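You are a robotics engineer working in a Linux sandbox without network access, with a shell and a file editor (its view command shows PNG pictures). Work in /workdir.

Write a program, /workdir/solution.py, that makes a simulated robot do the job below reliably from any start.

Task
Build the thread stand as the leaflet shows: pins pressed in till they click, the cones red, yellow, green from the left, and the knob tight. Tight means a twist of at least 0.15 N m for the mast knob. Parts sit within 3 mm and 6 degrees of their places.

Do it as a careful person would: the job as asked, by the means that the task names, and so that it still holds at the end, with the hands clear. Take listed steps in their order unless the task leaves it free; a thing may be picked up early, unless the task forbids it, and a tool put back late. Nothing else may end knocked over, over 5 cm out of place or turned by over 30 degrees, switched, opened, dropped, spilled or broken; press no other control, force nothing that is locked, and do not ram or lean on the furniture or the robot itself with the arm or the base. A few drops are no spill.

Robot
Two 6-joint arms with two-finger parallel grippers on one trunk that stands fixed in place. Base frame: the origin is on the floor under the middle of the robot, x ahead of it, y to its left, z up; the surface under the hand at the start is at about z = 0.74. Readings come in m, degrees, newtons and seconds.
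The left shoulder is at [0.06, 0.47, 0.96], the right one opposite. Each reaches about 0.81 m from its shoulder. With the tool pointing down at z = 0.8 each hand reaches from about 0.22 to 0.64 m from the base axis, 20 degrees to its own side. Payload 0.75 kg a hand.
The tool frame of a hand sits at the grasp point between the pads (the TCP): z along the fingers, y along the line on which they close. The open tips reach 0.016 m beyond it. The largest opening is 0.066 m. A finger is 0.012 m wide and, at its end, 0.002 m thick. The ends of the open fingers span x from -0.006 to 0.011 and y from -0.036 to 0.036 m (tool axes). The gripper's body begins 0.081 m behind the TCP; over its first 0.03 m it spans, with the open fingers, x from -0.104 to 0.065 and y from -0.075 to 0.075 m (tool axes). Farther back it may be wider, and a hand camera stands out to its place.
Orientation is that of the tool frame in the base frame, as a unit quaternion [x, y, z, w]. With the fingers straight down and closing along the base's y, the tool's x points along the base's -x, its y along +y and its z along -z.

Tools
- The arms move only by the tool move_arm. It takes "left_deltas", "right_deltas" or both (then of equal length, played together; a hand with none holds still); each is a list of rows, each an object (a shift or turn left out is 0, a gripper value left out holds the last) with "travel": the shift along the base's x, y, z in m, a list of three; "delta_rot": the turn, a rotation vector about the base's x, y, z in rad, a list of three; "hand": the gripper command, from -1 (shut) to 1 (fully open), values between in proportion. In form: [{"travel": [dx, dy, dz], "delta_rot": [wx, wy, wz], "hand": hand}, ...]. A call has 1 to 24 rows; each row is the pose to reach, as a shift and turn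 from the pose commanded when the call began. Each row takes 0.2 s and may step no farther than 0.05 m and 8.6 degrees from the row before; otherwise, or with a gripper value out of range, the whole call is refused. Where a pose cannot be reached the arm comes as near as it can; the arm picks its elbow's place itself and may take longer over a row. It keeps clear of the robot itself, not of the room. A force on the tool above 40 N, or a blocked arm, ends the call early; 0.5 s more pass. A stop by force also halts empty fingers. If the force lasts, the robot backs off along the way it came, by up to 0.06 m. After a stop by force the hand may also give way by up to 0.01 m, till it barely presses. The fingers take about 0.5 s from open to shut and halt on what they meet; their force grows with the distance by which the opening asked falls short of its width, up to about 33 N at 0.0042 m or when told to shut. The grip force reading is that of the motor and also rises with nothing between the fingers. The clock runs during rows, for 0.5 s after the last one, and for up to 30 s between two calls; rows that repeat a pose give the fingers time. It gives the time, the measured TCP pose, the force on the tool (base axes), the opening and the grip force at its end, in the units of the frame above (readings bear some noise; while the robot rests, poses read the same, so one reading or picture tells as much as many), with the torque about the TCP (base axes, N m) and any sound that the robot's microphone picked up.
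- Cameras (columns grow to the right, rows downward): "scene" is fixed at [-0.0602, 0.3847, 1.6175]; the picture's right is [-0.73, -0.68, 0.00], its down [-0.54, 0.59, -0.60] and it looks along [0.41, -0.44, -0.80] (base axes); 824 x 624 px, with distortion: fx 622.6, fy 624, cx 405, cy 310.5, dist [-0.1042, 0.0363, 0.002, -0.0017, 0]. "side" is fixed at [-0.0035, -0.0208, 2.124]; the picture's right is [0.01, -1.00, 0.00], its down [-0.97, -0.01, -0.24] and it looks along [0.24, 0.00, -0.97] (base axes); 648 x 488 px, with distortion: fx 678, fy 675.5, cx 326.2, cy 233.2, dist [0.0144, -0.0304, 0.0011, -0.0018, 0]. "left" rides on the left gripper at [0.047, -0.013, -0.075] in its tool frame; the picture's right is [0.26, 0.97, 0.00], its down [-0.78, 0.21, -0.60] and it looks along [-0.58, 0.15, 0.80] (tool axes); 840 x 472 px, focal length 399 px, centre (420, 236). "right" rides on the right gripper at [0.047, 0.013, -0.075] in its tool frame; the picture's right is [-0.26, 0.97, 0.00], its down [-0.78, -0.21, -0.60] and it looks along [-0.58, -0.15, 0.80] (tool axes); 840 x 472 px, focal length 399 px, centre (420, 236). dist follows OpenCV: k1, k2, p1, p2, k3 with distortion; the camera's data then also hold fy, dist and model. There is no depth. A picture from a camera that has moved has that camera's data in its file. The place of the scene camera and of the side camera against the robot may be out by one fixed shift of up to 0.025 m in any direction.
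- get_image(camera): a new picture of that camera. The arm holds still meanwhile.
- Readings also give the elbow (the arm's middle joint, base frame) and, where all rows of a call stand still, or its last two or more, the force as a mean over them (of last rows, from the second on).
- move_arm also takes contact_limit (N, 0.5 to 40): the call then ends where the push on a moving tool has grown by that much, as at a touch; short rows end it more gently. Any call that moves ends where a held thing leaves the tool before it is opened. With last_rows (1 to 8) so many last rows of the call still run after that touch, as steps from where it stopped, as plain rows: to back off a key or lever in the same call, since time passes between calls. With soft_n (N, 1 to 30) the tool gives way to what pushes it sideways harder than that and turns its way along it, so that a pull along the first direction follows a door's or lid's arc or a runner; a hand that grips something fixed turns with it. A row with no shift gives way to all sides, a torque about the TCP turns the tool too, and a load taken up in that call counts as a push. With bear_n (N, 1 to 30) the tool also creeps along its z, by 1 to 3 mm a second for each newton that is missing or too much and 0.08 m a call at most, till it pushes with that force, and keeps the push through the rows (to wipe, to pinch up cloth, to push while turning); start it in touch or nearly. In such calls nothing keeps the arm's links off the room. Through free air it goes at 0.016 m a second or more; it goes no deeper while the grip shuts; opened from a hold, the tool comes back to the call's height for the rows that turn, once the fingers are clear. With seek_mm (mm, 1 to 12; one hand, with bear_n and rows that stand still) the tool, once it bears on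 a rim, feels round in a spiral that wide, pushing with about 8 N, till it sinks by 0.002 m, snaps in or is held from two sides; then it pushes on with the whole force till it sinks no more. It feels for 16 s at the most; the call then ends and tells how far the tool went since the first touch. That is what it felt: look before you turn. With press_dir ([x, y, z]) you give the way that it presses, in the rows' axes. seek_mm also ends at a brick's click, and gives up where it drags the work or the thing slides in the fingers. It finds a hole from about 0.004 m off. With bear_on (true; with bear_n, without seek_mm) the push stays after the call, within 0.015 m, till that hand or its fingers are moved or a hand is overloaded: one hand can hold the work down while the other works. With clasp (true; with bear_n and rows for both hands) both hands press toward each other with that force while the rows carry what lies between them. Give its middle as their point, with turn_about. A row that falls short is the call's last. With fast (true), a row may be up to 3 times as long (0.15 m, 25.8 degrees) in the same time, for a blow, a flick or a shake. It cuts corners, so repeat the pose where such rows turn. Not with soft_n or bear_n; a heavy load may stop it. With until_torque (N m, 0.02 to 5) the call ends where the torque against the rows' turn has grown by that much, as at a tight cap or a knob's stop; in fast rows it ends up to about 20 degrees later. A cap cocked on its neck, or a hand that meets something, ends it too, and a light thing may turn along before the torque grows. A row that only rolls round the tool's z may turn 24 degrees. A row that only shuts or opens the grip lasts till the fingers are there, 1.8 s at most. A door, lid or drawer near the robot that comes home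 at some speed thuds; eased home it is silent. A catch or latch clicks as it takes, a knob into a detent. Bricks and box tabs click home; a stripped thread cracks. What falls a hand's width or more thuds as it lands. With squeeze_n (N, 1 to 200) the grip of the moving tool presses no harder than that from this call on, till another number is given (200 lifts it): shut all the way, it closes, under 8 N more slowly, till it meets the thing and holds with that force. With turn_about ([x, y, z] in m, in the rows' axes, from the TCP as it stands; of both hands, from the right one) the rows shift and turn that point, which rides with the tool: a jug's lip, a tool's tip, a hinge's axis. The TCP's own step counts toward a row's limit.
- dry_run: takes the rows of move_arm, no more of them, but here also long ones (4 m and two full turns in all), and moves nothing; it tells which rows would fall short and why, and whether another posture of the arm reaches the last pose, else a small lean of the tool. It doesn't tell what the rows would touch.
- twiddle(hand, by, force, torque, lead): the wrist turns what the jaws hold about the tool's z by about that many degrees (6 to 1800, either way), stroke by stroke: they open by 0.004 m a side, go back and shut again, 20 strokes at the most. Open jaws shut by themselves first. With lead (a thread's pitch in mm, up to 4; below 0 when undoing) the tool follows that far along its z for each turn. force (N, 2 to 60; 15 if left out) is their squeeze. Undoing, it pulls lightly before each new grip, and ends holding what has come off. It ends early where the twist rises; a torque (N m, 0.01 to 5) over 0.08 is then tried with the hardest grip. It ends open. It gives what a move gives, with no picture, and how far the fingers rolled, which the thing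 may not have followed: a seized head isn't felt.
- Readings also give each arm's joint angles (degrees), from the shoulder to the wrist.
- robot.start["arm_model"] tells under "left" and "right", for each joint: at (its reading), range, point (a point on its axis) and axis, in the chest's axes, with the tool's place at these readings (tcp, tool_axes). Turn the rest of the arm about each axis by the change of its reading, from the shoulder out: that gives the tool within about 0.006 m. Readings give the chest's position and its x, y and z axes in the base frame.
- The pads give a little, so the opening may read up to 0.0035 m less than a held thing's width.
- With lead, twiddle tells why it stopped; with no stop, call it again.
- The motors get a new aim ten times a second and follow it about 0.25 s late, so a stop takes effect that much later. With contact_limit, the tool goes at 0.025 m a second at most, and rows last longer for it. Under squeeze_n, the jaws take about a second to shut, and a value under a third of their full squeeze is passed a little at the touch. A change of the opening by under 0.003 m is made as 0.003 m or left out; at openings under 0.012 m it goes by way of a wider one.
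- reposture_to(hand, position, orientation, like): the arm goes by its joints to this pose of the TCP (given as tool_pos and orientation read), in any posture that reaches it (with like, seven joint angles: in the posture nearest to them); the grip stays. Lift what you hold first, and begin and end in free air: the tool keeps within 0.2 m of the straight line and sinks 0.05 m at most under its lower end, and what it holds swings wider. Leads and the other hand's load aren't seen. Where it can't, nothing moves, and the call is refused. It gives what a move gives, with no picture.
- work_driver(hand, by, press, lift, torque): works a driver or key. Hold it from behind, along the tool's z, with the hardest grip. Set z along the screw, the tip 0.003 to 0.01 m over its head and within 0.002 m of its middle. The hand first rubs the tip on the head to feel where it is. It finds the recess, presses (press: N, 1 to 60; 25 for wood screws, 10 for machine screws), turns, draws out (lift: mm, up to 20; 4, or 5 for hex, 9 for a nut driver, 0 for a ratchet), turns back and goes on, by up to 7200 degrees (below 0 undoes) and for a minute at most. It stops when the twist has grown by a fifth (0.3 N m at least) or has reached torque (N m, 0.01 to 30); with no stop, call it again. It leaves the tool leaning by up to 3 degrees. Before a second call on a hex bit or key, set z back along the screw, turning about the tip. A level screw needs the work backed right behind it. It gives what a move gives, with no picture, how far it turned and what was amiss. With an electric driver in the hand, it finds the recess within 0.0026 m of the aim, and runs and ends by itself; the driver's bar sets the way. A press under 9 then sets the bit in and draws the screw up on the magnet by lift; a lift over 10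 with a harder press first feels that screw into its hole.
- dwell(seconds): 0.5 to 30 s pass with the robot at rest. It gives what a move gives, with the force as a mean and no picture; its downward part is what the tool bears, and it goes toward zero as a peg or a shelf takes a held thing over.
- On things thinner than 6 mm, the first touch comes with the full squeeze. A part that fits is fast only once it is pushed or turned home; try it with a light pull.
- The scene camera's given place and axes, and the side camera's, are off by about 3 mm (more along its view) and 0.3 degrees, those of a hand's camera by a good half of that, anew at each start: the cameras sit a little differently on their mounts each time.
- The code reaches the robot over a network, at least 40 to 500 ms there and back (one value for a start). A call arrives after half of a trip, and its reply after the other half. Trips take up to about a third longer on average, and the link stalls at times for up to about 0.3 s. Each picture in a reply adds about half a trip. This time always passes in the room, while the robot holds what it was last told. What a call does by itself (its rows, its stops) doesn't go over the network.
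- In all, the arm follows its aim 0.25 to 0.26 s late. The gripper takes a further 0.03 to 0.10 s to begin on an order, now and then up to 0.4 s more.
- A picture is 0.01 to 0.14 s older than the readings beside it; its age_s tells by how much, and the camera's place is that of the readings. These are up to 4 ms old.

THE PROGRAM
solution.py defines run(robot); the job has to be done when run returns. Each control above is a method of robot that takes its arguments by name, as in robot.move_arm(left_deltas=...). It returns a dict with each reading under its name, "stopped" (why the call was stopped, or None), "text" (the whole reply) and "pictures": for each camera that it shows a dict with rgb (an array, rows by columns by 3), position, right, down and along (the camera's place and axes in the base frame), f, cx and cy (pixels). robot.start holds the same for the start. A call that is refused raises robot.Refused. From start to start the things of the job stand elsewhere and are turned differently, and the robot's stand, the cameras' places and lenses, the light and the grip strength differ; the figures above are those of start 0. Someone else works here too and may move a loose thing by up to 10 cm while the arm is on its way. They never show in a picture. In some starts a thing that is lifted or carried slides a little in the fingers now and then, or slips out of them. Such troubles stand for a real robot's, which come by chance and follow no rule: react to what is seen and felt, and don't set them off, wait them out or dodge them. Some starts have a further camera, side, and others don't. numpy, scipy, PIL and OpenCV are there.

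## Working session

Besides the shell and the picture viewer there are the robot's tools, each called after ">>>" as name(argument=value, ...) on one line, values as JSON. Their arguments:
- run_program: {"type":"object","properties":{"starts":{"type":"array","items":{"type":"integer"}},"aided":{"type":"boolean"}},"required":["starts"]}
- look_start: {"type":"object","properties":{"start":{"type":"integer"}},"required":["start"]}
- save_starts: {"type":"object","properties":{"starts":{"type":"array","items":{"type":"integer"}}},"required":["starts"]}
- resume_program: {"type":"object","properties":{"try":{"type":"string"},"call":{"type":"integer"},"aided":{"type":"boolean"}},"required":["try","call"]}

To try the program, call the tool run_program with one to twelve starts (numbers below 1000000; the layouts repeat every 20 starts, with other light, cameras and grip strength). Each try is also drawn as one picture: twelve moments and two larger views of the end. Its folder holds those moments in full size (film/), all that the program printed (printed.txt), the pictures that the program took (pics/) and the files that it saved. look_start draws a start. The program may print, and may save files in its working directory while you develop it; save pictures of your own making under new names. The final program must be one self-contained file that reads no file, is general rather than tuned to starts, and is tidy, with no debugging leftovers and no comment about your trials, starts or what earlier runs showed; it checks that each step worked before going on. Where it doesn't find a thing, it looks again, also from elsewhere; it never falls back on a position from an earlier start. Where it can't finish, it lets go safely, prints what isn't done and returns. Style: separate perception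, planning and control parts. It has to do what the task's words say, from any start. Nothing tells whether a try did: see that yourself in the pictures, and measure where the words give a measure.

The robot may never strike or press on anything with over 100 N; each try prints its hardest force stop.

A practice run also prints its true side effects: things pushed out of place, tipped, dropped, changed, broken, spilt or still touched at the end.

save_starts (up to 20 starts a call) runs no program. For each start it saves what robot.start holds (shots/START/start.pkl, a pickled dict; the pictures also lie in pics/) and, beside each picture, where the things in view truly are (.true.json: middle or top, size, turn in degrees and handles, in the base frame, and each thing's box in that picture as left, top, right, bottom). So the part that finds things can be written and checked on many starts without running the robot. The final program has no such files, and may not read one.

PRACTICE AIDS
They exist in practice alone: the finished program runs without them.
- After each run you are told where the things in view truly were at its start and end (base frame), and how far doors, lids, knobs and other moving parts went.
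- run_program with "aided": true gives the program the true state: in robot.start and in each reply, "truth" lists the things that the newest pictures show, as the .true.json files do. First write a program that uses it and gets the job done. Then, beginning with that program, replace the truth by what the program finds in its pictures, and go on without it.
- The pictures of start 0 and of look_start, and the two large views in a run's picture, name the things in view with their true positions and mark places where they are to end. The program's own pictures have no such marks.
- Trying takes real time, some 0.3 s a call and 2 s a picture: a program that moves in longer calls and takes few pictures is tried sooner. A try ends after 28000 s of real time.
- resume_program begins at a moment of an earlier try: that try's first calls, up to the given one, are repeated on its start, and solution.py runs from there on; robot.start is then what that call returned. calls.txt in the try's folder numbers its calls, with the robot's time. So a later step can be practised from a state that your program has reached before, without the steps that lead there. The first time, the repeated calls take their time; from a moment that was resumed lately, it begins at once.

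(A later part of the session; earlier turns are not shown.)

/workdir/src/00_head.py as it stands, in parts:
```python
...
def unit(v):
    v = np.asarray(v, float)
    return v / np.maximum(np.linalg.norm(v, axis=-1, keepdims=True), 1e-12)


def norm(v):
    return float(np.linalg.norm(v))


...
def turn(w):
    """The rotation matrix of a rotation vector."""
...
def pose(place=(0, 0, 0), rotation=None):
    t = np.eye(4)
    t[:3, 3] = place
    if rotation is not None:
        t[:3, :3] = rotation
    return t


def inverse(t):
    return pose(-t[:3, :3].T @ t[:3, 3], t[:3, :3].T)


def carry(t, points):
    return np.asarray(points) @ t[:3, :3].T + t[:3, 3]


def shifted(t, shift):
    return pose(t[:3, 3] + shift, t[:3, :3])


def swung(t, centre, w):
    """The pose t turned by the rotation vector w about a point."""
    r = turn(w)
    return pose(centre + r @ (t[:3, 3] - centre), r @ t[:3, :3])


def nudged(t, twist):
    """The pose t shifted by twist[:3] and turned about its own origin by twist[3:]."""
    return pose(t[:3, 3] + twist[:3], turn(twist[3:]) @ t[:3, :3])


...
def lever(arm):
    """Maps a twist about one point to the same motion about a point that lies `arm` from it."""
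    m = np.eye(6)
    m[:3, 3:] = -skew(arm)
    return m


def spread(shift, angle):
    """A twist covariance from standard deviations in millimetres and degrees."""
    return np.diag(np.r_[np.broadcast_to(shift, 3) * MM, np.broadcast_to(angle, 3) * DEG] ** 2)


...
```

```bash
cd /workdir; cat > src/10_kit.py <<'E'


# ==================================================================================================
# The shapes of the kit and of the grippers
# ==================================================================================================

BOARD_HEIGHT = 0.749                      # of the board's top over the floor
BOARD_MIDDLE = np.array([8, 0, 0]) * MM
BOARD_HALF = np.array([165, 400]) * MM
PLATE_HALF = np.array([64, 135]) * MM
PLATE_TOP = 16 * MM
HOLES = [np.array([-20 * MM, y * MM, PLATE_TOP]) for y in (85, 0, -85)]       # from the left
HOLE_RADIUS = 4.15 * MM
SOCKET = np.array([43, 0, 46.2]) * MM
SOCKET_OUTER, SOCKET_INNER = 12.45 * MM, 9 * MM                               # half widths

# One finger in the tool frame, with y counted outward from the face that grips.
FINGER_EDGES = np.array([[[-1.43, -0.05, 16.25], [-14.54, 3.58, -20]],
                         [[-1.43, -0.05, 16.25], [8.5, -0.02, 16.27]],
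                         [[8.8, 5.03, 12.3], [14.54, 16.08, -15]]]) * MM
FINGER_HULLS = [np.array([[-1.5, 0, 16.3], [8.5, 0, 16.3], [8.5, 3, 16.3], [-31, 8, -66],
                          [-31, 45, -66], [21, 29, -47], [21, 5, -47]]) * MM,
                np.array([[28, 5, -44], [32, 6, -50], [29, 24, -45], [33, 25, -51], [20, 7, -59],
                          [20, 27, -59], [0, 9, -68], [0, 30, -68], [18, 5, -42],
                          [20, 27, -44]]) * MM]
TIP = np.array([3.5, 0, 16.25]) * MM      # between the ends of the fingers
FULL_OPENING = 66 * MM


def camera_mount(side):
    """The nominal pose of a hand's camera in its tool frame; side is 1 for left, -1 for right."""
    along = unit([-0.5762, 0.1533 * side, 0.8028])
    right = unit([0.2565 * side, 0.9665, 0])
    right = unit(right - along * (right @ along))
    return pose([0.047, -0.01254 * side, -0.0751], np.c_[right, np.cross(along, right), along])


# An edge is sampled as rows of (point, tangent, direction that leads off the surface).
def line(a, b, outward, count):
    a, b = np.asarray(a, float), np.asarray(b, float)
    along = 0.04 + 0.92 * (np.arange(count) + 0.5) / count
    return np.hstack([a + np.outer(along, b - a), np.tile(unit(b - a), (count, 1)),
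                      np.tile(outward, (count, 1))])


def ring(centre, radius, count, start=0.0, end=2 * np.pi):
    angle = start + (np.arange(count) + 0.5) * (end - start) / count
    out = np.c_[np.cos(angle), np.sin(angle), np.zeros(count)]
    return np.hstack([centre + radius * out, np.cross(Z, out), out])


def rectangle(centre, half, step):
    """The four sides of a level rectangle."""
    hx, hy = np.broadcast_to(half, 2)
    return [line(centre + s * a - b, centre + s * a + b, unit(s * a), max(3, int(2 * norm(b) / step)))
            for a, b in ((hx * X, hy * Y), (hy * Y, hx * X)) for s in (1, -1)]


def facing(edge, eye):
    """The cosine between the wall under a sampled edge and the line of sight to it."""
    return (unit(eye - edge[:, :3]) * edge[:, 6:]).sum(1)


def box_corners(low, high):
    return np.array([[x, y, z] for x in (low[0], high[0]) for y in (low[1], high[1])
                     for z in (low[2], high[2])])


def box_edges(low, high, eye, step):
    """The edges of a box that are in sight, as (outline, creases)."""
    low, high = np.asarray(low, float), np.asarray(high, float)
    centre, half = (low + high) / 2, np.diag(high - low) / 2
    outline, creases = [np.empty((0, 9))], [np.empty((0, 9))]
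    for i, j, k in ((0, 1, 2), (1, 2, 0), (2, 0, 1)):
        for a in (half[j], -half[j]):
            for b in (half[k], -half[k]):
                middle = centre + a + b
                edge = line(middle - half[i], middle + half[i], unit(unit(a) + unit(b)),
                            max(2, int(2 * norm(half[i]) / step)))
                sight = unit(eye - middle)
                first, second = sight @ unit(a), sight @ unit(b)
                if first * second < 0:
                    outline.append(edge)
                elif min(first, second) > 0.15:
                    creases.append(edge)
    return np.vstack(outline), np.vstack(creases)


def lathe_corners(profile):
    return np.vstack([ring(z * Z, r, 14)[:, :3] for r, z in profile])


def frustum_edges(bottom, top, eye, count):
    """The outline of an upright frustum, given as (radius, height) twice: (sides, far top, foot)."""
    (r0, z0), (r1, z1) = bottom, top
    at_eye = r0 + (r1 - r0) * (eye[2] - z0) / (z1 - z0)
    toward = np.arctan2(eye[1], eye[0])
    half = np.arccos(np.clip(at_eye / max(norm(eye[:2]), 1e-6), -1, 1))
    sides = [np.empty((0, 9))]
    if 0.05 < half < np.pi - 0.05:
        for angle in (toward - half, toward + half):
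            out = np.array([np.cos(angle), np.sin(angle), 0])
            sides.append(line(r0 * out + z0 * Z, r1 * out + z1 * Z, out, count))
    arc = int(2.5 * count * half / np.pi)
    far = ring(z1 * Z, r1, int(2.5 * count) - arc, toward + half, toward - half + 2 * np.pi)
    return np.vstack(sides), far, ring(z0 * Z, r0, max(arc, 1), toward - half, toward + half)[:arc]
E
cat > src/20_perception.py <<'E'


# ==================================================================================================
# Perception: pictures, and fitting shapes to their edges
# ==================================================================================================

# A set of sampled edges. Going outward over them, the named channel of the picture rises
# (sign 1), falls (-1) or just changes (0).
Trace = namedtuple("Trace", "edges channel sign")
Fit = namedtuple("Fit", "pose information found expected")


class View:
    """One picture, the pose of its camera, and a mask of the pixels that are not to be used."""

    def __init__(self, picture):
        self.rgb = picture["rgb"].astype(np.float32)
        self.size = np.array(self.rgb.shape[1::-1])
        self.focal = np.array([picture["f"], picture.get("fy", picture["f"])])
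        self.centre = np.array([picture["cx"], picture["cy"]]) - 0.5
        self.distortion = np.asarray(picture.get("dist", np.zeros(5)), float)
        axes = np.array([picture["right"], picture["down"], picture["along"]]).T
        self.read_pose = pose(picture["position"], Rotation.from_matrix(axes).as_matrix())
        self.pose = self.read_pose
        self.hidden = np.zeros(self.rgb.shape[:2], np.uint8)
        self.channels = {"colour": self.rgb}

    @property
    def eye(self):
        return self.pose[:3, 3]

    def channel(self, name):
        """The picture as one quantity; the colour ratios do not depend on shading."""
        if name not in self.channels:
            r, g, b = cv2.split(cv2.GaussianBlur(self.rgb, (0, 0), 0.7) + 10)
            formula = {"light": lambda: 60 * np.log((r + g + b) / 3 + 10),
                       "blue": lambda: 400 * np.clip((b - r) / (b + r), -0.2, 0.12),
                       "red": lambda: 300 * (r - g) / (r + g),
                       "yellow": lambda: 200 * (g - b) / (g + b)}[name]
            self.channels[name] = formula()
        return self.channels[name]

    def project(self, points):
        local = (np.asarray(points) - self.eye) @ self.pose[:3, :3]
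        flat = local[..., :2] / np.maximum(local[..., 2:], 2 * MM)
        if self.distortion.any():
            k1, k2, p1, p2, k3 = self.distortion
            x, y = flat[..., 0], flat[..., 1]
            rr = np.minimum(x * x + y * y, 1.2)
            gain = 1 + rr * (k1 + rr * (k2 + rr * k3))
            flat = np.stack([x * gain + 2 * p1 * x * y + p2 * (rr + 2 * x * x),
                             y * gain + 2 * p2 * x * y + p1 * (rr + 2 * y * y)], -1)
        return flat * self.focal + self.centre

    def rays(self, pixels):
        flat = (np.asarray(pixels, float).reshape(-1, 1, 2) - self.centre) / self.focal
        flat = cv2.undistortPoints(flat, np.eye(3), self.distortion)[:, 0]
        return unit(np.c_[flat, np.ones(len(flat))] @ self.pose[:3, :3].T)

    def on_level(self, pixels, height):
        """Where the rays through some pixels meet a level plane."""
        rays = self.rays(pixels)
        return self.eye + rays * ((height - self.eye[2]) / np.minimum(rays[:, 2:], -1e-3))

    def shows(self, pixels):
        """Which pixels lie inside the picture and are not masked."""
        inside = ((pixels > 2) & (pixels < self.size - 3)).all(-1)
        at = np.clip(np.rint(pixels), 0, self.size - 1).astype(int)
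        return inside & (self.hidden[at[..., 1], at[..., 0]] == 0)

    def sample(self, image, pixels):
        at = np.asarray(pixels, np.float32)
        return cv2.remap(image, at[..., 0], at[..., 1], cv2.INTER_LINEAR,
                         borderMode=cv2.BORDER_REPLICATE)

    def hide(self, points, margin=4):
        """Masks the convex body spanned by some points."""
        ahead = points[(points - self.eye) @ self.pose[:3, 2] > 4 * MM]
        if len(ahead) >= 3:
            hull = cv2.convexHull(np.clip(self.project(ahead), -9000, 9000).astype(np.int32))
            cv2.fillConvexPoly(self.hidden, hull, 1)
            cv2.polylines(self.hidden, [hull], True, 1, 2 * margin)

    def normals(self, edges, t):
        """The pixels of sampled edges at the pose t, and their outward normals in the picture."""
        at = self.project(carry(t, edges[:, :3]))
        along = unit(self.project(carry(t, edges[:, :3] + 1e-4 * edges[:, 3:6])) - at)
        outward = self.project(carry(t, edges[:, :3] + 1e-4 * edges[:, 6:])) - at
        normal = along[:, ::-1] * [1, -1]
        return at, normal * np.where((normal * outward).sum(1) < 0, -1, 1)[:, None]


def match_edges(view, trace, t, reach):
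    """Looks across each sampled edge for the step in the picture that belongs to it.

    Returns the model points, pixels and normals of the matches, and how many were in sight.
    """
    edges = trace.edges
    if len(edges):
        edges = edges[view.shows(view.project(carry(t, edges[:, :3])))]
    if not len(edges):
        return np.empty((0, 3)), np.empty((0, 2)), np.empty((0, 2)), 0
    at, normal = view.normals(edges, t)
    offsets = np.arange(-reach - 1.5, reach + 1.6, 0.5)
    across = at[:, None] + offsets[:, None] * normal[:, None]
    along = (normal[:, ::-1] * [1, -1])[:, None]
    profile = sum(view.sample(view.channel(trace.channel), across + s * along) for s in (-1, 0, 1)) / 3
    step, offsets = profile[:, 4:] - profile[:, :-4], offsets[2:-2]
    if step.ndim == 3:
        step = np.linalg.norm(step, axis=2) / 1.7
    else:
        step = step * trace.sign if trace.sign else np.abs(step)
    before, here, after = step[:, :-2], step[:, 1:-1], step[:, 2:]
    score = np.where((here >= before) & (here >= after) & (here > 5), here, 0)
    best = np.argmax(score * np.exp(-0.5 * (offsets[1:-1] / reach) ** 2), axis=1)
    pick = np.arange(len(at)), best
    bend = np.minimum(before[pick] - 2 * here[pick] + after[pick], -1e-6)
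    pixels = at + normal * (offsets[best + 1] + 0.25 * (before[pick] - after[pick]) / bend)[:, None]
    good = (score[pick] > 0) & view.shows(pixels)
    return edges[good, :3], pixels[good], normal[good], len(edges)


def fit_shape(views, shape, guess, covariance, reaches, start=None):
    """Fits the pose of a rigid shape to one or more views, with a prior about `guess`.

    shape(eye) lists the traces seen from a point in the shape's own frame. The edges are
    looked for within each of the `reaches` (pixels) in turn.
    """
    t = guess if start is None else start
    prior = np.linalg.inv(covariance)
    for reach in reaches:
        matches = [(view, match_edges(view, trace, t, reach)) for view in views
                   for trace in shape(carry(inverse(t), view.eye))]
        scale = max(reach / 3, 0.8)
        for _ in range(4):
            misses, slopes = [np.empty(0)], [np.empty((0, 6))]
            for view, (points, pixels, normals, _) in matches:
                points = carry(t, points)
                at = view.project(points)
                slope = np.stack([((view.project(points + 1e-5 * axis) - at) * normals).sum(1) / 1e-5
                                  for axis in (X, Y, Z)], 1)
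                misses.append(((at - pixels) * normals).sum(1))
                slopes.append(np.hstack([slope, np.cross(points - t[:3, 3], slope)]))
            miss, slope = np.concatenate(misses), np.vstack(slopes)
            weight = 1 / (1 + (miss / scale) ** 2) ** 2 / scale ** 2
            information = slope.T @ (slope * weight[:, None])
            t = nudged(t, -np.linalg.solve(information + prior,
                                           slope.T @ (weight * miss) + prior @ gap(t, guess)))
    return Fit(t, information, int((np.abs(miss) < 1.2).sum()), sum(m[3] for _, m in matches))


def best_shift(view, traces, poses, span, stride=2):
    """Slides a shape's outline over the picture, at each of some poses, to where it fits best.

    Returns the best of the poses, the shift in pixels and the mean edge strength there.
    """
    gradients = {}
    for name in {trace.channel for trace in traces}:
        smooth = cv2.GaussianBlur(view.channel(name), (0, 0), stride)
        gradient = np.stack([cv2.Sobel(smooth, cv2.CV_32F, 1, 0), cv2.Sobel(smooth, cv2.CV_32F, 0, 1)], -1)
        gradient *= ((view.hidden == 0) / (np.linalg.norm(gradient, axis=2) + 20))[..., None]
        gradients[name] = np.pad(gradient, ((1, 1), (1, 1), (0, 0)))
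    steps = np.arange(-span, span + 1, stride)
    shifts = np.stack(np.meshgrid(steps, steps), -1).reshape(-1, 2)
    results = []
    for t in poses:
        score, count = np.zeros(len(shifts)), 1
        for trace in traces:
            at, normal = view.normals(trace.edges, t)
            near = ((at > -span) & (at < view.size + span)).all(1)
            cell = np.clip(np.rint(at[near]).astype(int) + shifts[:, None] + 1, 0, view.size + 1)
            rise = (gradients[trace.channel][cell[..., 1], cell[..., 0]] * normal[near]).sum(2)
            score += (rise * trace.sign if trace.sign else np.abs(rise)).sum(1)
            count += view.shows(at).sum()
        results.append((score.max(), t, shifts[score.argmax()], count))
    score, t, shift, count = max(results, key=lambda result: result[0])
    return t, shift, score / count


# ---- the fingers, and the landmarks that place a camera -------------------------------------------

def finger_points(points, sign, opening):
    return points * [1, sign, 1] + sign * opening / 2 * Y


def finger_shape(opening, channel):
    edges = [line(*finger_points(edge, sign, opening), outward, count) for sign in (1, -1)
             for edge, outward, count in zip(FINGER_EDGES, (-sign * Y, -sign * Y, Z), (16, 6, 14))]
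    return lambda eye: [Trace(np.vstack(edges), channel, int(channel == "light"))]


def find_mount(view, side, opening):
    """The true pose of a hand's camera in the tool frame, from the fingers in its picture."""
    view.pose = camera_mount(side)
    to_tool = lever(-view.eye)
    covariance = to_tool @ spread(1.2, 0.12) @ to_tool.T
    traces = finger_shape(opening, "light")(view.eye)
    _, shift, _ = best_shift(view, traces, [pose()], 24)
    sideways = view.pose[:3, :2] @ (shift / view.focal) * norm(TIP - view.eye)
    rough = fit_shape([view], finger_shape(opening, "light"), pose(), covariance, (8, 5, 3), pose(sideways))
    fit = fit_shape([view], finger_shape(opening, "colour"), pose(), covariance, (2, 2), rough.pose)
    return inverse(fit.pose) @ view.pose if fit.found > 0.6 * fit.expected else None


def hide_fingers(view, tool, opening):
    for sign in (1, -1):
        for hull in FINGER_HULLS:
            view.hide(carry(tool, finger_points(hull, sign, opening)), 7)


def board_rim(eye):
    rim = np.vstack(rectangle(BOARD_MIDDLE, BOARD_HALF, 14 * MM))
    behind_leaflet = (rim[:, 6] > 0.5) & (np.abs(rim[:, 1]) < 0.24)
    return rim[(facing(rim, eye) < 0) & ~behind_leaflet]


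def rough_landmarks(eye):
    """The outlines of the blue plate on the wooden board, and of the board on the table."""
    plate, _ = box_edges(np.r_[-PLATE_HALF, 0], np.r_[PLATE_HALF, PLATE_TOP], eye, 8 * MM)
    return [Trace(plate, "blue", -1), Trace(board_rim(eye), "blue", 1)]


def fine_landmarks(eye):
    """The sharp edges of the plate, its holes and its socket, and the rim of the board."""
    plate = np.vstack(rectangle(PLATE_TOP * Z, PLATE_HALF, 7 * MM))
    side = facing(plate, eye)
    edges = [plate[(side < 0) | (side > 0.12)], board_rim(eye)]
    edges += [ring(hole, HOLE_RADIUS, 10) for hole in HOLES]
    edges += rectangle(SOCKET, SOCKET_OUTER, 5 * MM) + rectangle(SOCKET, SOCKET_INNER, 5 * MM)
    return [Trace(np.vstack(edges), "colour", 0)]


def find_camera(view, covariance):
    """Fits a camera's pose to the landmarks, given the covariance of its present pose.

    The fit's information matrix is that of a twist of the camera.
    """
    predicted = view.pose
    to_origin = lever(-view.eye)
    prior = to_origin @ covariance @ to_origin.T
    sigma = np.sqrt(np.diag(covariance))
    doubt = view.focal[0] * (sigma[3:].max() + sigma[:3].max() / max(view.eye[2], 0.1))
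    start = pose()
    if doubt > 7:
        rolls = [swung(pose(), view.eye, view.pose[:3, 2] * angle)
                 for angle in np.linspace(-2, 2, 7) * sigma[3:].max()]
        rolled, shift, _ = best_shift(view, rough_landmarks(view.eye), rolls, int(min(2.5 * doubt, 75)), 3)
        start = swung(rolled, view.eye, view.pose[:3, :2] @ (shift[::-1] * [-1, 1] / view.focal))
        start = fit_shape([view], rough_landmarks, pose(), prior, (16, 10), start).pose
    start = fit_shape([view], rough_landmarks, pose(), prior, (9, 5), start).pose
    fit = fit_shape([view], fine_landmarks, pose(), prior, (4, 2.5, 2), start)
    # A much weaker prior leaves the picture's own word, which is what the calibration needs.
    fit = fit_shape([view], fine_landmarks, fit.pose, 100 * prior, (2,))
    return fit._replace(pose=inverse(fit.pose) @ predicted,
                        information=to_origin.T @ fit.information @ to_origin)
E
cat > src/30_calibration.py <<'E'


# ==================================================================================================
# Arm model and calibration
# ==================================================================================================

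JOINTS = [0, 1, 3, 4, 5, 6]               # the robot lists a seventh joint that does not move
SIDES = {"left": 1, "right": -1}


class Chain:
    """The kinematics of one arm in the robot's base frame."""

    def __init__(self, start, name):
        model = start["arm_model"][name]
        chest = np.array(start["chest position"])
        self.zero = np.radians(model["at"])[JOINTS]
        self.limits = np.radians(model["range"])[JOINTS]
        self.points = np.array(model["point"])[JOINTS] + chest
        self.axes = unit(np.array(model["axis"])[JOINTS])
        self.tool = pose(model["tcp"] + chest,
                         Rotation.from_matrix(np.transpose(model["tool_axes"])).as_matrix())

    def frames(self, q):
        """The tool's pose, and each joint's axis and a point on it."""
        rotation, shift = np.eye(3), np.zeros(3)
        axes, points = np.empty((6, 3)), np.empty((6, 3))
        for i in range(6):
            axes[i], points[i] = rotation @ self.axes[i], rotation @ self.points[i] + shift
            rotation = rotation @ turn(self.axes[i] * (q[i] - self.zero[i]))
            shift = points[i] - rotation @ self.points[i]
        return pose(shift, rotation) @ self.tool, axes, points

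    def forward(self, q):
        return self.frames(q)[0]

    def solve(self, target, q):
        """The joint angles near q for a tool pose, and the distance by which they miss it."""
        for _ in range(40):
            tool, axes, points = self.frames(q)
            miss = gap(target, tool) * [1, 1, 1, 0.2, 0.2, 0.2]
            if norm(miss) < 1e-5:
                break
            slope = np.hstack([np.cross(axes, tool[:3, 3] - points), 0.2 * axes]).T
            step = np.linalg.solve(slope.T @ slope + 1e-5 * np.eye(6), slope.T @ miss)
            q = np.clip(q + step * min(1, 0.4 / np.abs(step).max()), *self.limits.T)
        return q, norm(miss)

    def weight_torques(self, q):
        """Roughly the torque of the arm's own weight about each joint, in N m."""
        tool, axes, points = self.frames(q)
        masses = [(8, 1, (points[1] + points[2]) / 2), (6, 2, (points[2] + points[4]) / 2),
                  (9, 5, carry(tool, [-0.015, 0, -0.11]))]
        return sum(np.cross(at - points, -weight * Z) * (np.arange(6) <= joint)[:, None] * axes
                   for weight, joint, at in masses).sum(1)


Sighting = namedtuple("Sighting", "name q torques read seen information")


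class Calibration:
    """Learns from the hand cameras how the arms' readings relate to true poses in the stand frame.

    The unknowns are a twist of the stand and, for each arm, its joints' offsets, their give under
    the arm's weight and a twist of its foot.
    """

    ARM_SPREAD = np.r_[np.full(6, 2.5 * DEG), np.full(6, 0.1 * DEG), np.full(3, 2 * MM), np.full(3, 0.1 * DEG)]
    SLOP = spread(0.4, 0.08)              # what the model leaves unexplained at any one pose

    def __init__(self, chains, mounts, stand):
        self.chains, self.mounts, self.first_stand = chains, mounts, stand
        self.slots = {name: slice(6 + 18 * i, 24 + 18 * i) for i, name in enumerate(SIDES)}
        self.prior = np.r_[np.array([20, 20, 2]) * MM, np.array([0.1, 0.1, 1]) * DEG,
                           self.ARM_SPREAD, self.ARM_SPREAD] ** -2
        self.state = np.zeros(len(self.prior))
        self.covariance = np.diag(1 / self.prior)
        self.sightings = []

    def frame(self, name):
        """Takes an arm's own coordinates to the stand frame."""
        foot = self.chains[name].points[0]
        twist = self.state[self.slots[name]][12:]
        return inverse(nudged(self.first_stand, self.state[:6])) @ shifted(swung(pose(), foot, twist[3:]), twist[:3])

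    def bend(self, name, torques):
        """How far the true joint angles lie from the read ones."""
        arm = self.state[self.slots[name]]
        return arm[:6] + arm[6:12] * torques

    def true_pose(self, name, q, read, torques=None):
        """The true pose of a frame on the hand from its read pose, and its slope by the unknowns."""
        chain, frame = self.chains[name], self.frame(name)
        torques = chain.weight_torques(q) if torques is None else torques
        tool, axes, points = chain.frames(q + self.bend(name, torques))
        t = frame @ tool @ inverse(chain.forward(q)) @ read
        axes, points = axes @ frame[:3, :3].T, carry(frame, points)
        joints = np.hstack([np.cross(axes, t[:3, 3] - points), axes]).T
        slope = np.zeros((6, len(self.state)))
        slope[:, :6] = -lever(t[:3, 3])
        slope[:, self.slots[name]] = np.hstack([joints, joints * torques, lever(t[:3, 3] - points[0])])
        return t, slope

    def camera(self, name, q, view):
        """The expected pose of a hand's camera for one of its pictures, and its covariance."""
        t, slope = self.true_pose(name, q, self.read_camera(name, view))
        return t, slope @ self.covariance @ slope.T + self.SLOP

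    def read_camera(self, name, view):
        return view.read_pose @ inverse(camera_mount(SIDES[name])) @ self.mounts[name]

    def add(self, name, q, view, fit):
        """Takes in a measured camera pose and solves anew for all the unknowns."""
        information = np.linalg.inv(np.linalg.inv(fit.information + 1e-3 * np.eye(6)) + self.SLOP)
        self.sightings.append(Sighting(name, q, self.chains[name].weight_torques(q),
                                       self.read_camera(name, view), fit.pose, information))
        for _ in range(3 if len(self.sightings) < 16 else 1):
            normal, pull = np.diag(self.prior), -self.prior * self.state
            for s in self.sightings:
                t, slope = self.true_pose(s.name, s.q, s.read, s.torques)
                miss = gap(s.seen, t)
                trust = 1 if s is self.sightings[-1] else 1 / (1 + miss @ s.information @ miss / 40)
                normal = normal + trust * slope.T @ s.information @ slope
                pull = pull + trust * slope.T @ s.information @ miss
            self.covariance = np.linalg.inv(normal)
            self.state = self.state + self.covariance @ pull
E
cat > dev/lib.py <<'E'
import glob,pickle,sys
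for _f in sorted(glob.glob('/workdir/src/*.py')): exec(compile(open(_f).read(),_f,'exec'))
np.set_printoptions(precision=2,suppress=True,linewidth=200)
def draw(view,items,scale=1,mask=True):
    """items: (edges or points, pose, colour)"""
    im=np.uint8(view.rgb[:,:,::-1]).copy()
    if mask:
        cs,_=cv2.findContours(view.hidden,cv2.RETR_LIST,cv2.CHAIN_APPROX_NONE);cv2.drawContours(im,cs,-1,(0,255,255),1)
    if scale!=1: im=cv2.resize(im,None,fx=scale,fy=scale,interpolation=cv2.INTER_CUBIC)
    for e,t,c in items:
        if len(e)==0: continue
        for u in view.project(carry(t,np.asarray(e)[:,:3])):
            if np.abs(u).max()<5000: cv2.circle(im,tuple(np.int32(np.rint((u+.5)*scale-.5))),1,c,-1)
    return im
def tile(ims,cols,out='/tmp/m.png'):
    H=max(i.shape[0] for i in ims);W=max(i.shape[1] for i in ims)
    ims=[cv2.copyMakeBorder(i,0,H-i.shape[0],0,W-i.shape[1],0) for i in ims]
    while len(ims)%cols: ims.append(np.zeros_like(ims[0]))
    cv2.imwrite(out,np.vstack([np.hstack(ims[i:i+cols]) for i in range(0,len(ims),cols)]))
def up(im): return cv2.rotate(im,cv2.ROTATE_180)
E
cat > dev/cal1.py <<'E'
exec(open('/workdir/dev/lib.py').read())
import time
run=sys.argv[1]
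start,log=pickle.load(open(run+'/log.pkl','rb'))
base=np.array([t['centre'] for t in start['truth'] if t['name']=='stand base'][0]);base[2]=.749
chains={n:Chain(start,n) for n in SIDES};mounts={n:find_mount(View(start['pictures'][n]),SIDES[n],.066) for n in SIDES}
for n in SIDES: print(gap(mounts[n],camera_mount(SIDES[n]))*1000)
cal=Calibration(chains,mounts,pose(base+[.01,-.012,0]));ims=[];out=[]
for i,(c,p,r) in enumerate(log):
    if c not in SIDES: continue
    t0=time.time();v=View(p);q=np.radians(r[c+'_joint angles'])[JOINTS]
    v.pose,cov=cal.camera(c,q,v);pred=v.pose;hide_fingers(v,v.pose@inverse(mounts[c]),r[c+'_width'])
    v.hide(box_corners(SOCKET-[.0124,.0124,.03],SOCKET+[.0124,.0124,-.008])*[1,1,1],0) if 0 else 0
    f=find_camera(v,cov);v.pose=f.pose;g=gap(f.pose,pred);cal.add(c,q,v,f)
    out.append((c,q,v,f))
    if len(sys.argv)>2: print(c[0],i,f.found,f.expected,g[:3]*1000,g[3:]/DEG,np.sqrt(np.diag(np.linalg.inv(f.information))[:3])*1000,round(time.time()-t0,2))
    if i in(2,5,24,30): ims.append(up(draw(v,[(fine_landmarks(v.eye)[0].edges,pose(),(0,0,255))])))
tile(ims,2)
print(cal.state[:3]*1000+[10,-12,0],cal.state[3:6]/DEG)
for n in SIDES:
    s=cal.state[cal.slots[n]];print(n,s[:6]/DEG,s[6:12]/DEG,s[12:15]*1000,s[15:]/DEG)
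    E=np.array([lever(carry(x.seen,inverse(mounts[n])[:3,3]+[0,0,.05])-x.seen[:3,3])@gap(x.seen,cal.true_pose(n,x.q,x.read)[0]) for x in cal.sightings if x.name==n]);print('  rms',np.sqrt((E**2).mean(0))/np.r_[[MM]*3,[DEG]*3],'med',np.median(np.abs(E),0)/np.r_[[MM]*3,[DEG]*3])
pickle.dump((cal.sightings,),open('/tmp/s.pkl','wb')) if 0 else 0
E
python3 dev/cal1.py runs/005_start2 v | cut -c1-150
```

```text
[-1.24  0.75 -1.44 -0.89 -0.68  0.73]
[ 0.12 -0.24  0.13 -0.4  -0.02 -0.56]
l 2 122 129 [22.17 -2.12  7.17] [-0.43  5.51  2.7 ] [0.59 0.36 0.33] 0.37
l 3 115 118 [-1.29  0.17 -0.18] [-0.25 -0.27  0.06] [1.08 0.35 0.47] 0.06
l 4 133 135 [ 0.02 -0.22 -0.51] [ 0.06 -0.03  0.15] [0.77 0.34 0.31] 0.08
l 5 113 123 [-1.05 -1.59  0.21] [-0.04 -0.15  0.04] [0.43 0.53 0.44] 0.06
l 6 107 117 [-0.93  0.01 -0.58] [-0.13 -0.09 -0.14] [0.52 0.47 0.4 ] 0.08
l 7 45 157 [ 2.99 -1.5  -0.62] [0.33 0.42 0.24] [1.83 0.81 1.52] 0.07
l 8 109 112 [ 0.9   1.08 -1.27] [ 0.18  0.16 -0.2 ] [0.39 0.54 0.33] 0.08
l 9 158 163 [-0.01 -0.54  0.64] [-0.08  0.07 -0.03] [0.47 0.3  0.3 ] 0.09
l 10 161 173 [0.15 0.65 1.5 ] [-0.16  0.   -0.13] [0.59 0.3  0.34] 0.08
l 11 120 126 [0.04 0.07 0.44] [-0.03  0.05  0.01] [0.57 0.3  0.32] 0.08
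l 12 146 150 [ 0.62  0.55 -0.19] [-0.08  0.07  0.04] [0.65 0.31 0.28] 0.09
l 13 97 102 [-1.07  0.5  -0.63] [-0.05 -0.24 -0.05] [0.69 0.53 0.28] 0.09
l 14 144 156 [-0.78  1.84 -1.84] [ 0.22  0.22 -0.3 ] [0.52 0.25 0.43] 0.1
l 15 106 108 [-1.84  0.48 -1.41] [-0.14 -0.25  0.07] [1.02 0.53 0.4 ] 0.09
l 16 100 105 [ 0.09 -0.78 -0.57] [ 0.28 -0.08 -0.02] [0.77 0.66 0.39] 0.09
l 17 137 142 [-0.04  0.33 -0.37] [-0.09  0.02 -0.  ] [0.62 0.36 0.34] 0.07
l 18 149 156 [-0.8  -0.68  0.69] [ 0.07 -0.06  0.1 ] [0.69 0.42 0.49] 0.08
l 19 159 163 [0.09 0.11 0.32] [0.09 0.11 0.12] [0.73 0.33 0.4 ] 0.08
l 20 134 138 [0.59 0.55 0.09] [ 0.06  0.22 -0.07] [0.39 0.21 0.32] 0.09
l 21 18 94 [-0.86 -0.24 -0.41] [-0.06 -0.18  0.14] [1.97 1.36 1.07] 0.08
l 22 87 97 [-0.3   0.65 -0.42] [-0.07 -0.09 -0.08] [0.56 0.4  0.31] 0.08
l 23 94 108 [-0.51 -0.35 -0.29] [ 0.06 -0.13 -0.02] [0.59 0.65 0.26] 0.09
r 24 69 100 [-5.45 -0.75 -4.54] [-0.14  0.16 -1.15] [0.51 0.98 0.64] 0.35
r 25 63 115 [-3.67  1.   -1.34] [ 0.06 -0.7   0.12] [1.64 1.5  1.02] 0.08
r 26 56 93 [-4.94  2.72 -0.09] [-0.51 -1.03 -0.41] [1.1  1.47 1.07] 0.08
r 27 52 81 [ 0.46 -1.66  0.16] [ 0.06  0.24 -0.06] [0.63 0.99 0.34] 0.08
r 28 100 140 [-5.14 -1.39 -0.01] [ 0.35 -0.88  0.3 ] [0.68 0.44 0.45] 0.09
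r 29 96 153 [-5.17 -1.77 -3.56] [ 0.67 -1.29  0.26] [0.85 0.53 0.96] 0.09
r 30 50 89 [-0.98 -1.08  0.07] [ 0.09 -0.16  0.02] [0.96 0.77 0.51] 0.09
r 31 78 144 [-2.32 -1.39 -2.06] [ 0.14 -0.45  0.  ] [1.33 0.63 0.94] 0.1
r 32 71 149 [-3.18 -0.09  0.58] [-0.09 -0.31  0.14] [1.4  0.54 1.21] 0.09
r 33 62 111 [-0.97  0.11 -1.47] [ 0.19 -0.58  0.16] [1.11 1.43 0.82] 0.09
r 34 80 113 [-1.6  -0.72 -3.26] [-0.09 -0.56  0.08] [1.05 2.43 1.13] 0.1
r 35 62 118 [-1.51 -1.12 -0.25] [ 0.14 -0.38  0.16] [1.06 0.43 0.54] 0.1
r 36 100 173 [-1.36 -0.05 -0.59] [ 0.07 -0.43  0.09] [0.67 0.52 0.6 ] 0.1
r 37 82 125 [-3.71 -1.39 -2.14] [ 0.29 -0.74  0.13] [1.2  0.79 1.48] 0.09
r 38 90 157 [-0.67 -0.83 -1.69] [ 0.29 -0.42  0.14] [0.71 0.84 0.73] 0.1
r 39 91 133 [-1.09 -0.26  0.51] [ 0.01 -0.18  0.11] [0.71 0.71 0.7 ] 0.1
r 40 110 153 [ 0.87 -1.95 -1.4 ] [ 0.17 -0.06  0.2 ] [1.03 0.55 0.96] 0.09
r 41 81 130 [-1.44  0.21 -0.09] [-0.24  0.08  0.06] [0.98 1.28 0.34] 0.11
r 42 68 117 [-0.8  -0.99 -1.72] [ 0.21 -0.4   0.15] [1.41 1.51 0.83] 0.1
r 43 85 146 [ 1.82 -1.01  0.61] [ 0.15  0.2  -0.07] [0.63 0.8  0.7 ] 0.1
r 44 110 165 [-2.39  1.01 -0.09] [-0.22 -0.34  0.16] [1.22 0.61 0.82] 0.1
r 45 92 141 [-0.45 -2.3   0.33] [ 0.16 -0.13  0.22] [0.64 0.44 0.57] 0.11
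[-4.84  0.72  0.9 ] [ 0.06 -0.06  0.95]
left [-2.02  0.1  -0.11  3.93  3.35  1.72] [ 0.   -0.02 -0.02  0.1  -0.02 -0.01] [ 0.45 -0.5   3.02] [-0.15  0.25  0.  ]
  rms [0.62 0.59 0.51 0.12 0.15 0.11] med [0.43 0.22 0.28 0.06 0.11 0.07]
right [ 0.2  -0.91  0.47  0.06 -0.31  0.15] [ 0.    0.1  -0.07 -0.17 -0.05 -0.01] [-0.3   0.37 -3.92] [-0.05 -0.18  0.  ]
  rms [1.15 0.81 0.96 0.28 0.35 0.19] med [0.8  0.52 0.68 0.18 0.2  0.08]
```

View /tmp/m.png

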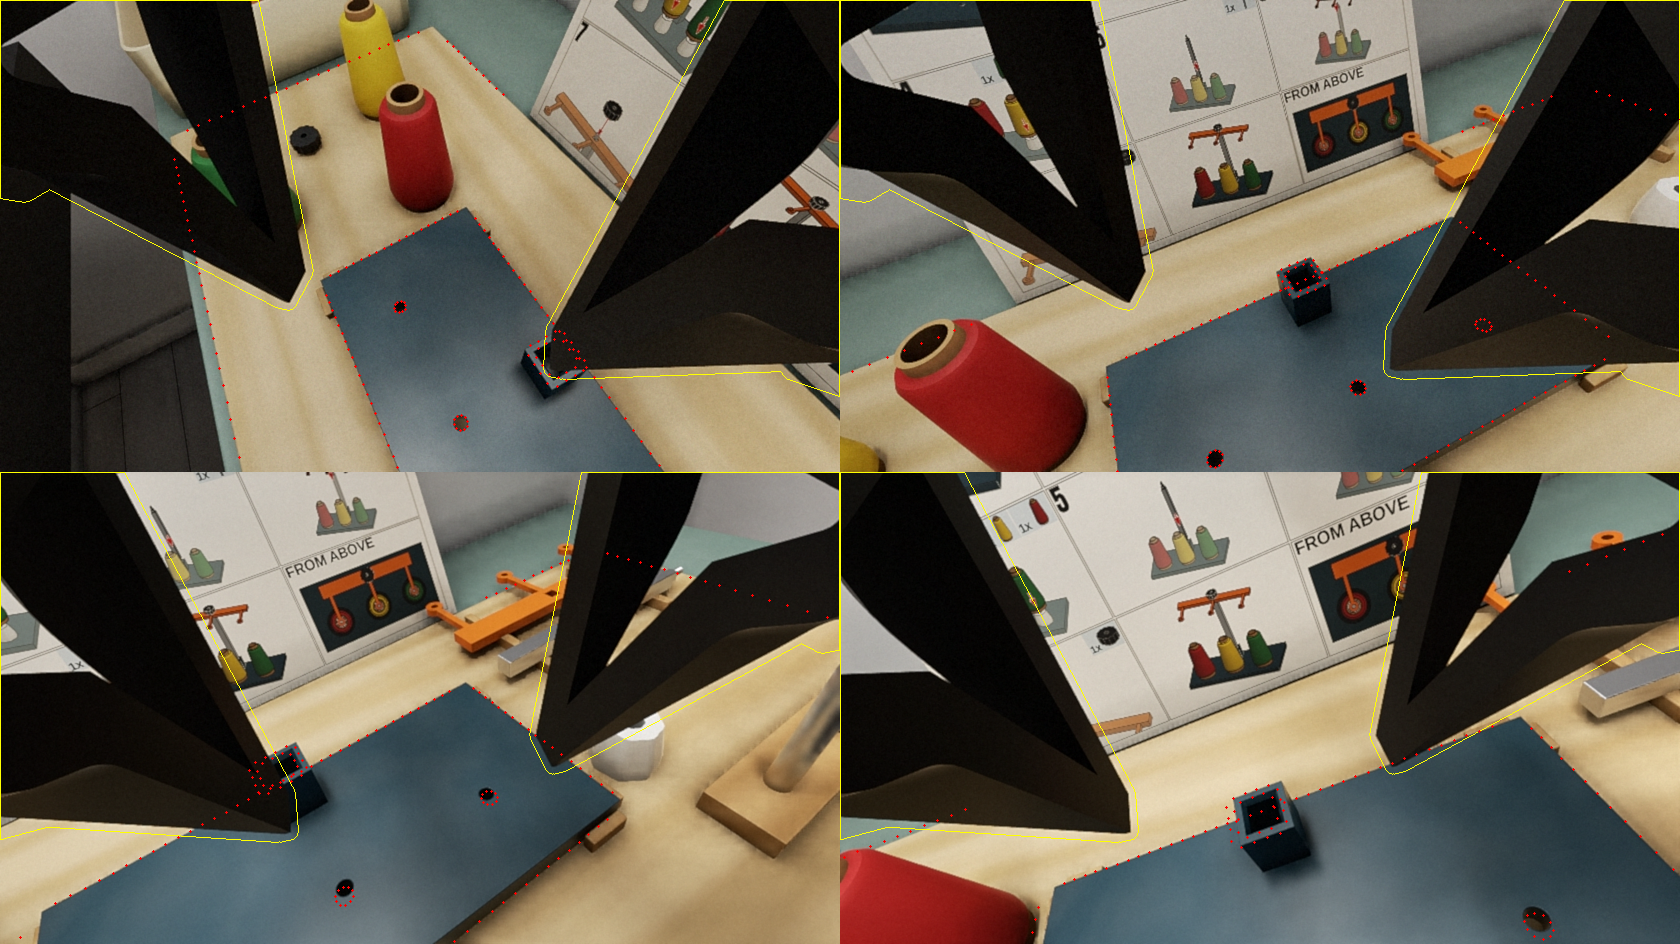

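```bash
cd /workdir; python3 - <<'E'
s=open('src/20_perception.py').read()
a=s.index('def rough_landmarks'); b=s.index('def fine_landmarks')
s=s[:a]+'''def rough_landmarks(eye, near_level=None):
    """The outlines of the blue plate on the wooden board, and of the board on the table.

    The plate's colour may end at the top or at the foot of a wall that faces the camera, so those
    edges are taken at `near_level`, or left out.
    """
    plate = np.vstack(rectangle(PLATE_TOP * Z, PLATE_HALF, 8 * MM))
    near = facing(plate, eye) > 0.05
    if near_level is None:
        plate = plate[~near]
    else:
        plate[near, 2] = near_level
    holes = np.vstack([ring(hole, HOLE_RADIUS, 8) for hole in HOLES])
    return [Trace(plate, "blue", -1), Trace(np.vstack([board_rim(eye), holes]), "blue", 1)]


'''+s[b:]
a=s.index('    start = pose()\n    if doubt')
s=s[:a]+'''    start = pose()
    if doubt > 7:
        rolls = [swung(pose(), view.eye, view.pose[:3, 2] * angle)
                 for angle in np.linspace(-2, 2, 7) * sigma[3:].max()]
        rolled, shift, _ = best_shift(view, rough_landmarks(view.eye, PLATE_TOP), rolls,
                                      int(min(2.5 * doubt, 75)), 3)
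        start = swung(rolled, view.eye, view.pose[:3, :2] @ (shift[::-1] * [-1, 1] / view.focal))
    fits = []
    for reaches, level in (((), None), ((12, 8, 5), None), ((16, 10, 5), PLATE_TOP), ((16, 10, 5), 0.0)):
        rough = start
        if reaches:
            rough = fit_shape([view], lambda eye: rough_landmarks(eye, level), pose(), prior, reaches, start).pose
        fits.append(fit_shape([view], fine_landmarks, pose(), prior, (6, 4, 2.5, 2), rough))
        if fits[-1].found > 0.9 * fits[-1].expected:
            break
    best = max(fits, key=lambda fit: fit.found)
    # A much weaker prior leaves the picture's own word, which is what the calibration needs.
    fit = fit_shape([view], fine_landmarks, best.pose, 100 * prior, (2,))
    return fit._replace(pose=inverse(fit.pose) @ predicted,
                        information=to_origin.T @ fit.information @ to_origin)
'''
open('src/20_perception.py','w').write(s)
s=open('dev/cal1.py').read()
s=s.replace("cal.add(c,q,v,f)","(cal.add(c,q,v,f) if f.found>.75*f.expected else print('reject',i,f.found,f.expected))")
open('dev/cal1.py','w').write(s)
E
python3 dev/cal1.py runs/005_start2 | cut -c1-150;python3 dev/cal1.py runs/005_start0 v| cut -c1-150 | tail -28
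```

```text
[-1.24  0.75 -1.44 -0.89 -0.68  0.73]
[ 0.12 -0.24  0.13 -0.4  -0.02 -0.56]
reject 7 45 156
reject 21 16 94
[-4.59  3.41 -0.37] [ 0.09 -0.06  0.92]
left [-2.04  0.1  -0.13  3.92  3.39  1.66] [ 0.   -0.01 -0.03  0.11 -0.01 -0.01] [0.52 2.03 1.79] [-0.14  0.24  0.  ]
  rms [0.47 0.47 0.53 0.11 0.13 0.1 ] med [0.43 0.22 0.31 0.07 0.1  0.07]
right [ 0.77 -0.22 -0.22  0.05 -0.58  0.45] [ 0.    0.04  0.01 -0.08 -0.03 -0.  ] [-0.37 -2.19 -1.42] [-0.01 -0.19  0.  ]
  rms [0.46 0.2  0.38 0.06 0.14 0.05] med [0.18 0.11 0.31 0.04 0.06 0.03]
l 23 133 134 [ 0.17  0.11 -0.45] [-0.05  0.02 -0.09] [0.79 0.37 0.38] 0.04
r 24 101 105 [-10.55   6.35  -1.55] [ 0.39 -3.63  3.76] [0.59 0.46 0.33] 0.32
r 25 109 121 [-1.11 -1.19 -1.3 ] [ 0.01 -0.29 -0.07] [0.63 0.47 0.22] 0.14
r 26 108 129 [-0.55 -0.   -0.09] [-0.08  0.01  0.01] [0.43 0.2  0.27] 0.15
r 27 119 129 [ 0.66 -0.25  0.25] [0.06 0.22 0.08] [0.54 0.27 0.27] 0.04
r 28 76 81 [ 0.62  0.43 -0.16] [-0.03  0.1  -0.04] [0.74 1.23 0.8 ] 0.05
r 29 134 142 [-0.38  1.44 -0.76] [-0.07 -0.17 -0.16] [0.8  1.   0.83] 0.05
r 30 92 95 [1.11 0.4  0.1 ] [-0.18  0.41  0.13] [0.52 0.57 0.29] 0.05
r 31 99 102 [-0.18 -0.18 -0.27] [0.08 0.02 0.03] [1.04 0.74 0.45] 0.05
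r 32 125 128 [-1.2  -0.76  0.25] [ 0.2  -0.07  0.08] [0.56 0.87 0.49] 0.05
r 33 87 96 [ 1.21  0.19 -0.1 ] [-0.04  0.08  0.01] [0.9  0.45 0.38] 0.05
r 34 95 101 [0.28 0.04 0.25] [ 0.05 -0.04  0.01] [0.69 0.75 0.43] 0.06
r 35 131 133 [ 0.4  -1.09 -0.51] [0.05 0.05 0.11] [1.26 0.49 0.2 ] 0.06
r 36 116 119 [ 0.77 -0.12  1.61] [0.23 0.17 0.05] [0.95 0.38 0.37] 0.06
r 37 153 154 [1.6  0.24 0.86] [0.02 0.33 0.09] [0.88 0.75 0.34] 0.06
r 38 122 133 [ 0.99  0.14 -0.37] [-0.02  0.18  0.1 ] [0.88 0.36 0.48] 0.06
r 39 86 92 [-0.84  0.01 -0.36] [-0.07 -0.16  0.03] [0.59 0.3  0.35] 0.06
r 40 140 144 [ 1.71  0.58 -0.57] [-0.2   0.36  0.13] [0.65 0.42 0.43] 0.06
r 41 158 161 [-0.83 -0.01 -0.63] [ 0.01 -0.16 -0.02] [0.58 0.61 0.39] 0.06
r 42 129 143 [ 1.2  -0.11 -0.19] [-0.01  0.16  0.1 ] [0.88 0.35 0.48] 0.19
r 43 126 129 [ 0.43  0.69 -0.07] [ 0.01  0.   -0.05] [0.43 0.27 0.34] 0.06
r 44 90 95 [-0.18 -0.08 -0.27] [-0.05 -0.05  0.04] [0.8  1.56 0.84] 0.06
r 45 104 111 [-0.4   0.78 -0.01] [-0.06 -0.08 -0.09] [0.6  0.69 0.5 ] 0.06
[ 3.61  2.65 -0.95] [-0.1  -0.09  0.55]
left [-0.64 -0.09  0.49  0.01  0.17  0.49] [ 0.    0.01 -0.03 -0.06 -0.04 -0.  ] [ 0.31 -0.16  0.77] [ 0.02 -0.08  0.  ]
  rms [0.43 0.27 0.37 0.12 0.18 0.06] med [0.29 0.17 0.23 0.06 0.15 0.03]
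right [ 1.86  0.36 -0.6  -3.29 -2.05 -1.53] [ 0.   -0.   -0.02  0.07  0.03 -0.  ] [-0.25  0.02  0.18] [0.07 0.15 0.  ]
  rms [0.54 0.31 0.37 0.09 0.16 0.07] med [0.34 0.17 0.21 0.05 0.1  0.04]
```

```bash
cd /workdir; sed -i 's/if i in(2,5,24,30)/if i in(7,21)/' dev/cal1.py; python3 dev/cal1.py runs/005_start2 >/dev/null; python3 -c "
import pickle
start,log=pickle.load(open('runs/005_start2/log.pkl','rb'))
for i in (6,7,8,21): print(log[i][1]['age_s'],log[i][2]['time_s'],log[i][2]['left_joint angles'])"
```

```text
0.032 15.9 [53.2, 20.7, 0.0, 94.1, -14.5, 54.3, 29.9]
0.036 19.1 [48.4, 50.6, 0.0, 21.1, 2.9, 111.2, 104.6]
0.038 20.9 [32.1, 49.5, 0.0, 47.5, 23.1, 94.8, 76.9]
0.044 48.3 [47.1, 60.0, 0.0, 26.3, 2.2, 97.7, 7.1]
```

View /tmp/m.png

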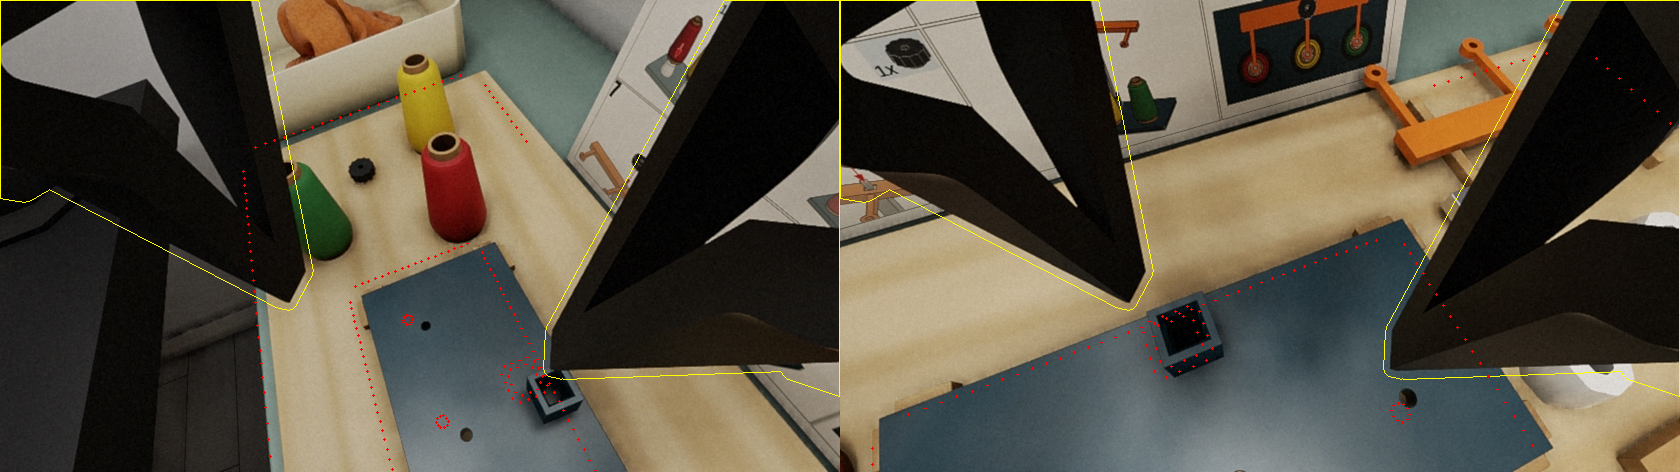

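```bash
cd /workdir; cp dev/cal1.py dev/cal2.py; cat >> dev/cal2.py <<'E'
for c,q,v,f in out:
    v.pose,cov=cal.camera(c,q,v);pred,J=cal.true_pose(c,q,cal.read_camera(c,v))
    f=find_camera(v,cov+spread(6,2));Jq=J[:,cal.slots[c]][:,:6]
    if c==sys.argv[2]:
        W=np.linalg.inv(np.linalg.inv(f.information)+cal.SLOP);dq=np.linalg.solve(Jq.T@W@Jq+np.eye(6)/.03**2,Jq.T@W@gap(f.pose,pred))
        print(f.found,f.expected,np.round(q/DEG).astype(int),'dq',dq/DEG,'tau',chains[c].weight_torques(q)[3:])
E
sed -i 's/if len(sys.argv)>2: print/if 0: print/' dev/cal2.py; python3 dev/cal2.py runs/005_start2 left| tail -22
```

```text
122 129 [48 37 57  3 88 93] dq [-0.09  0.19 -0.45  0.1   0.37 -0.13] tau [ 0.1  -0.04 -0.01]
116 119 [ 58  40  46 -10  94  60] dq [-0.01  0.09 -0.17 -0.05  0.05 -0.07] tau [ 0.26  0.07 -0.01]
130 135 [ 52  37  50   1 104 -12] dq [-0.04  0.19 -0.31  0.03  0.16  0.06] tau [-0.04 -0.02  0.01]
115 123 [ 56  22  89 -19  63  21] dq [ 0.12  0.    0.09 -0.1  -0.09  0.28] tau [ 0.25  0.18 -0.03]
106 117 [ 53  21  94 -15  54  30] dq [ 0.08 -0.12  0.3  -0.07 -0.34  0.13] tau [ 0.19  0.25 -0.02]
136 141 [ 48  51  21   3 111 105] dq [-0.19 -0.11  3.52  0.02  0.01 -0.5 ] tau [ 0.09 -0.07 -0.01]
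109 112 [32 50 48 23 95 77] dq [-0.03  0.54 -0.97 -0.06  0.64  0.2 ] tau [-0.19 -0.13 -0.01]
158 163 [59 38 62 -6 78 86] dq [ 0.01  0.11 -0.27  0.09  0.16 -0.03] tau [0.21 0.05 0.01]
163 173 [ 60  38  48 -11  89 129] dq [-0.05 -0.12 -0.06  0.09  0.01 -0.18] tau [ 0.26 -0.01  0.03]
119 125 [55 31 72 -8 72 85] dq [-0.03 -0.02 -0.08  0.08  0.08 -0.06] tau [0.24 0.07 0.01]
146 150 [ 45  27  72  12  78 -12] dq [-0.15  0.14 -0.22  0.14  0.18 -0.07] tau [-0.18  0.16  0.02]
99 102 [44 32 76 13 59 66] dq [-0.21 -0.42  0.69  0.54 -0.43 -0.77] tau [-0.03  0.22  0.04]
149 156 [ 50  51  28  -1  93 115] dq [-0.1  -0.3   0.83  0.09 -0.17 -0.41] tau [0.14 0.06 0.02]
106 108 [30 32 75 22 78 10] dq [ 0.03 -0.31  0.69  0.04 -0.62 -0.19] tau [-0.25  0.04  0.05]
101 105 [47 43 51  6 76 80] dq [ 0.11  0.27 -0.47 -0.27  0.3   0.18] tau [0.05 0.17 0.03]
137 142 [49 20 85 -1 72 -2] dq [-0.05 -0.04  0.12  0.08 -0.13 -0.08] tau [ 0.01  0.18 -0.  ]
149 156 [57 21 75 -6 76 -7] dq [ 0.14  0.01 -0.14 -0.1   0.15  0.24] tau [ 0.06  0.25 -0.02]
162 163 [ 38  25  69  13  86 -27] dq [-0.03  0.09 -0.19  0.    0.21  0.2 ] tau [-0.24  0.13  0.03]
134 138 [ 41  48  44  16  92 -13] dq [-0.08  0.23 -0.41  0.08  0.42  0.01] tau [-0.25  0.06  0.04]
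92 96 [47 60 26  2 98  7] dq [ 0.04 -0.7   2.3  -0.14 -0.69 -0.35] tau [-0.01  0.08  0.  ]
88 97 [ 53  28  81 -18  60 105] dq [-0.03 -0.14  0.31 -0.02 -0.3  -0.05] tau [0.32 0.1  0.03]
102 107 [ 45  21  96  10  45 102] dq [-0.19 -0.37  0.51  0.59 -0.33 -0.79] tau [0.02 0.21 0.03]
```

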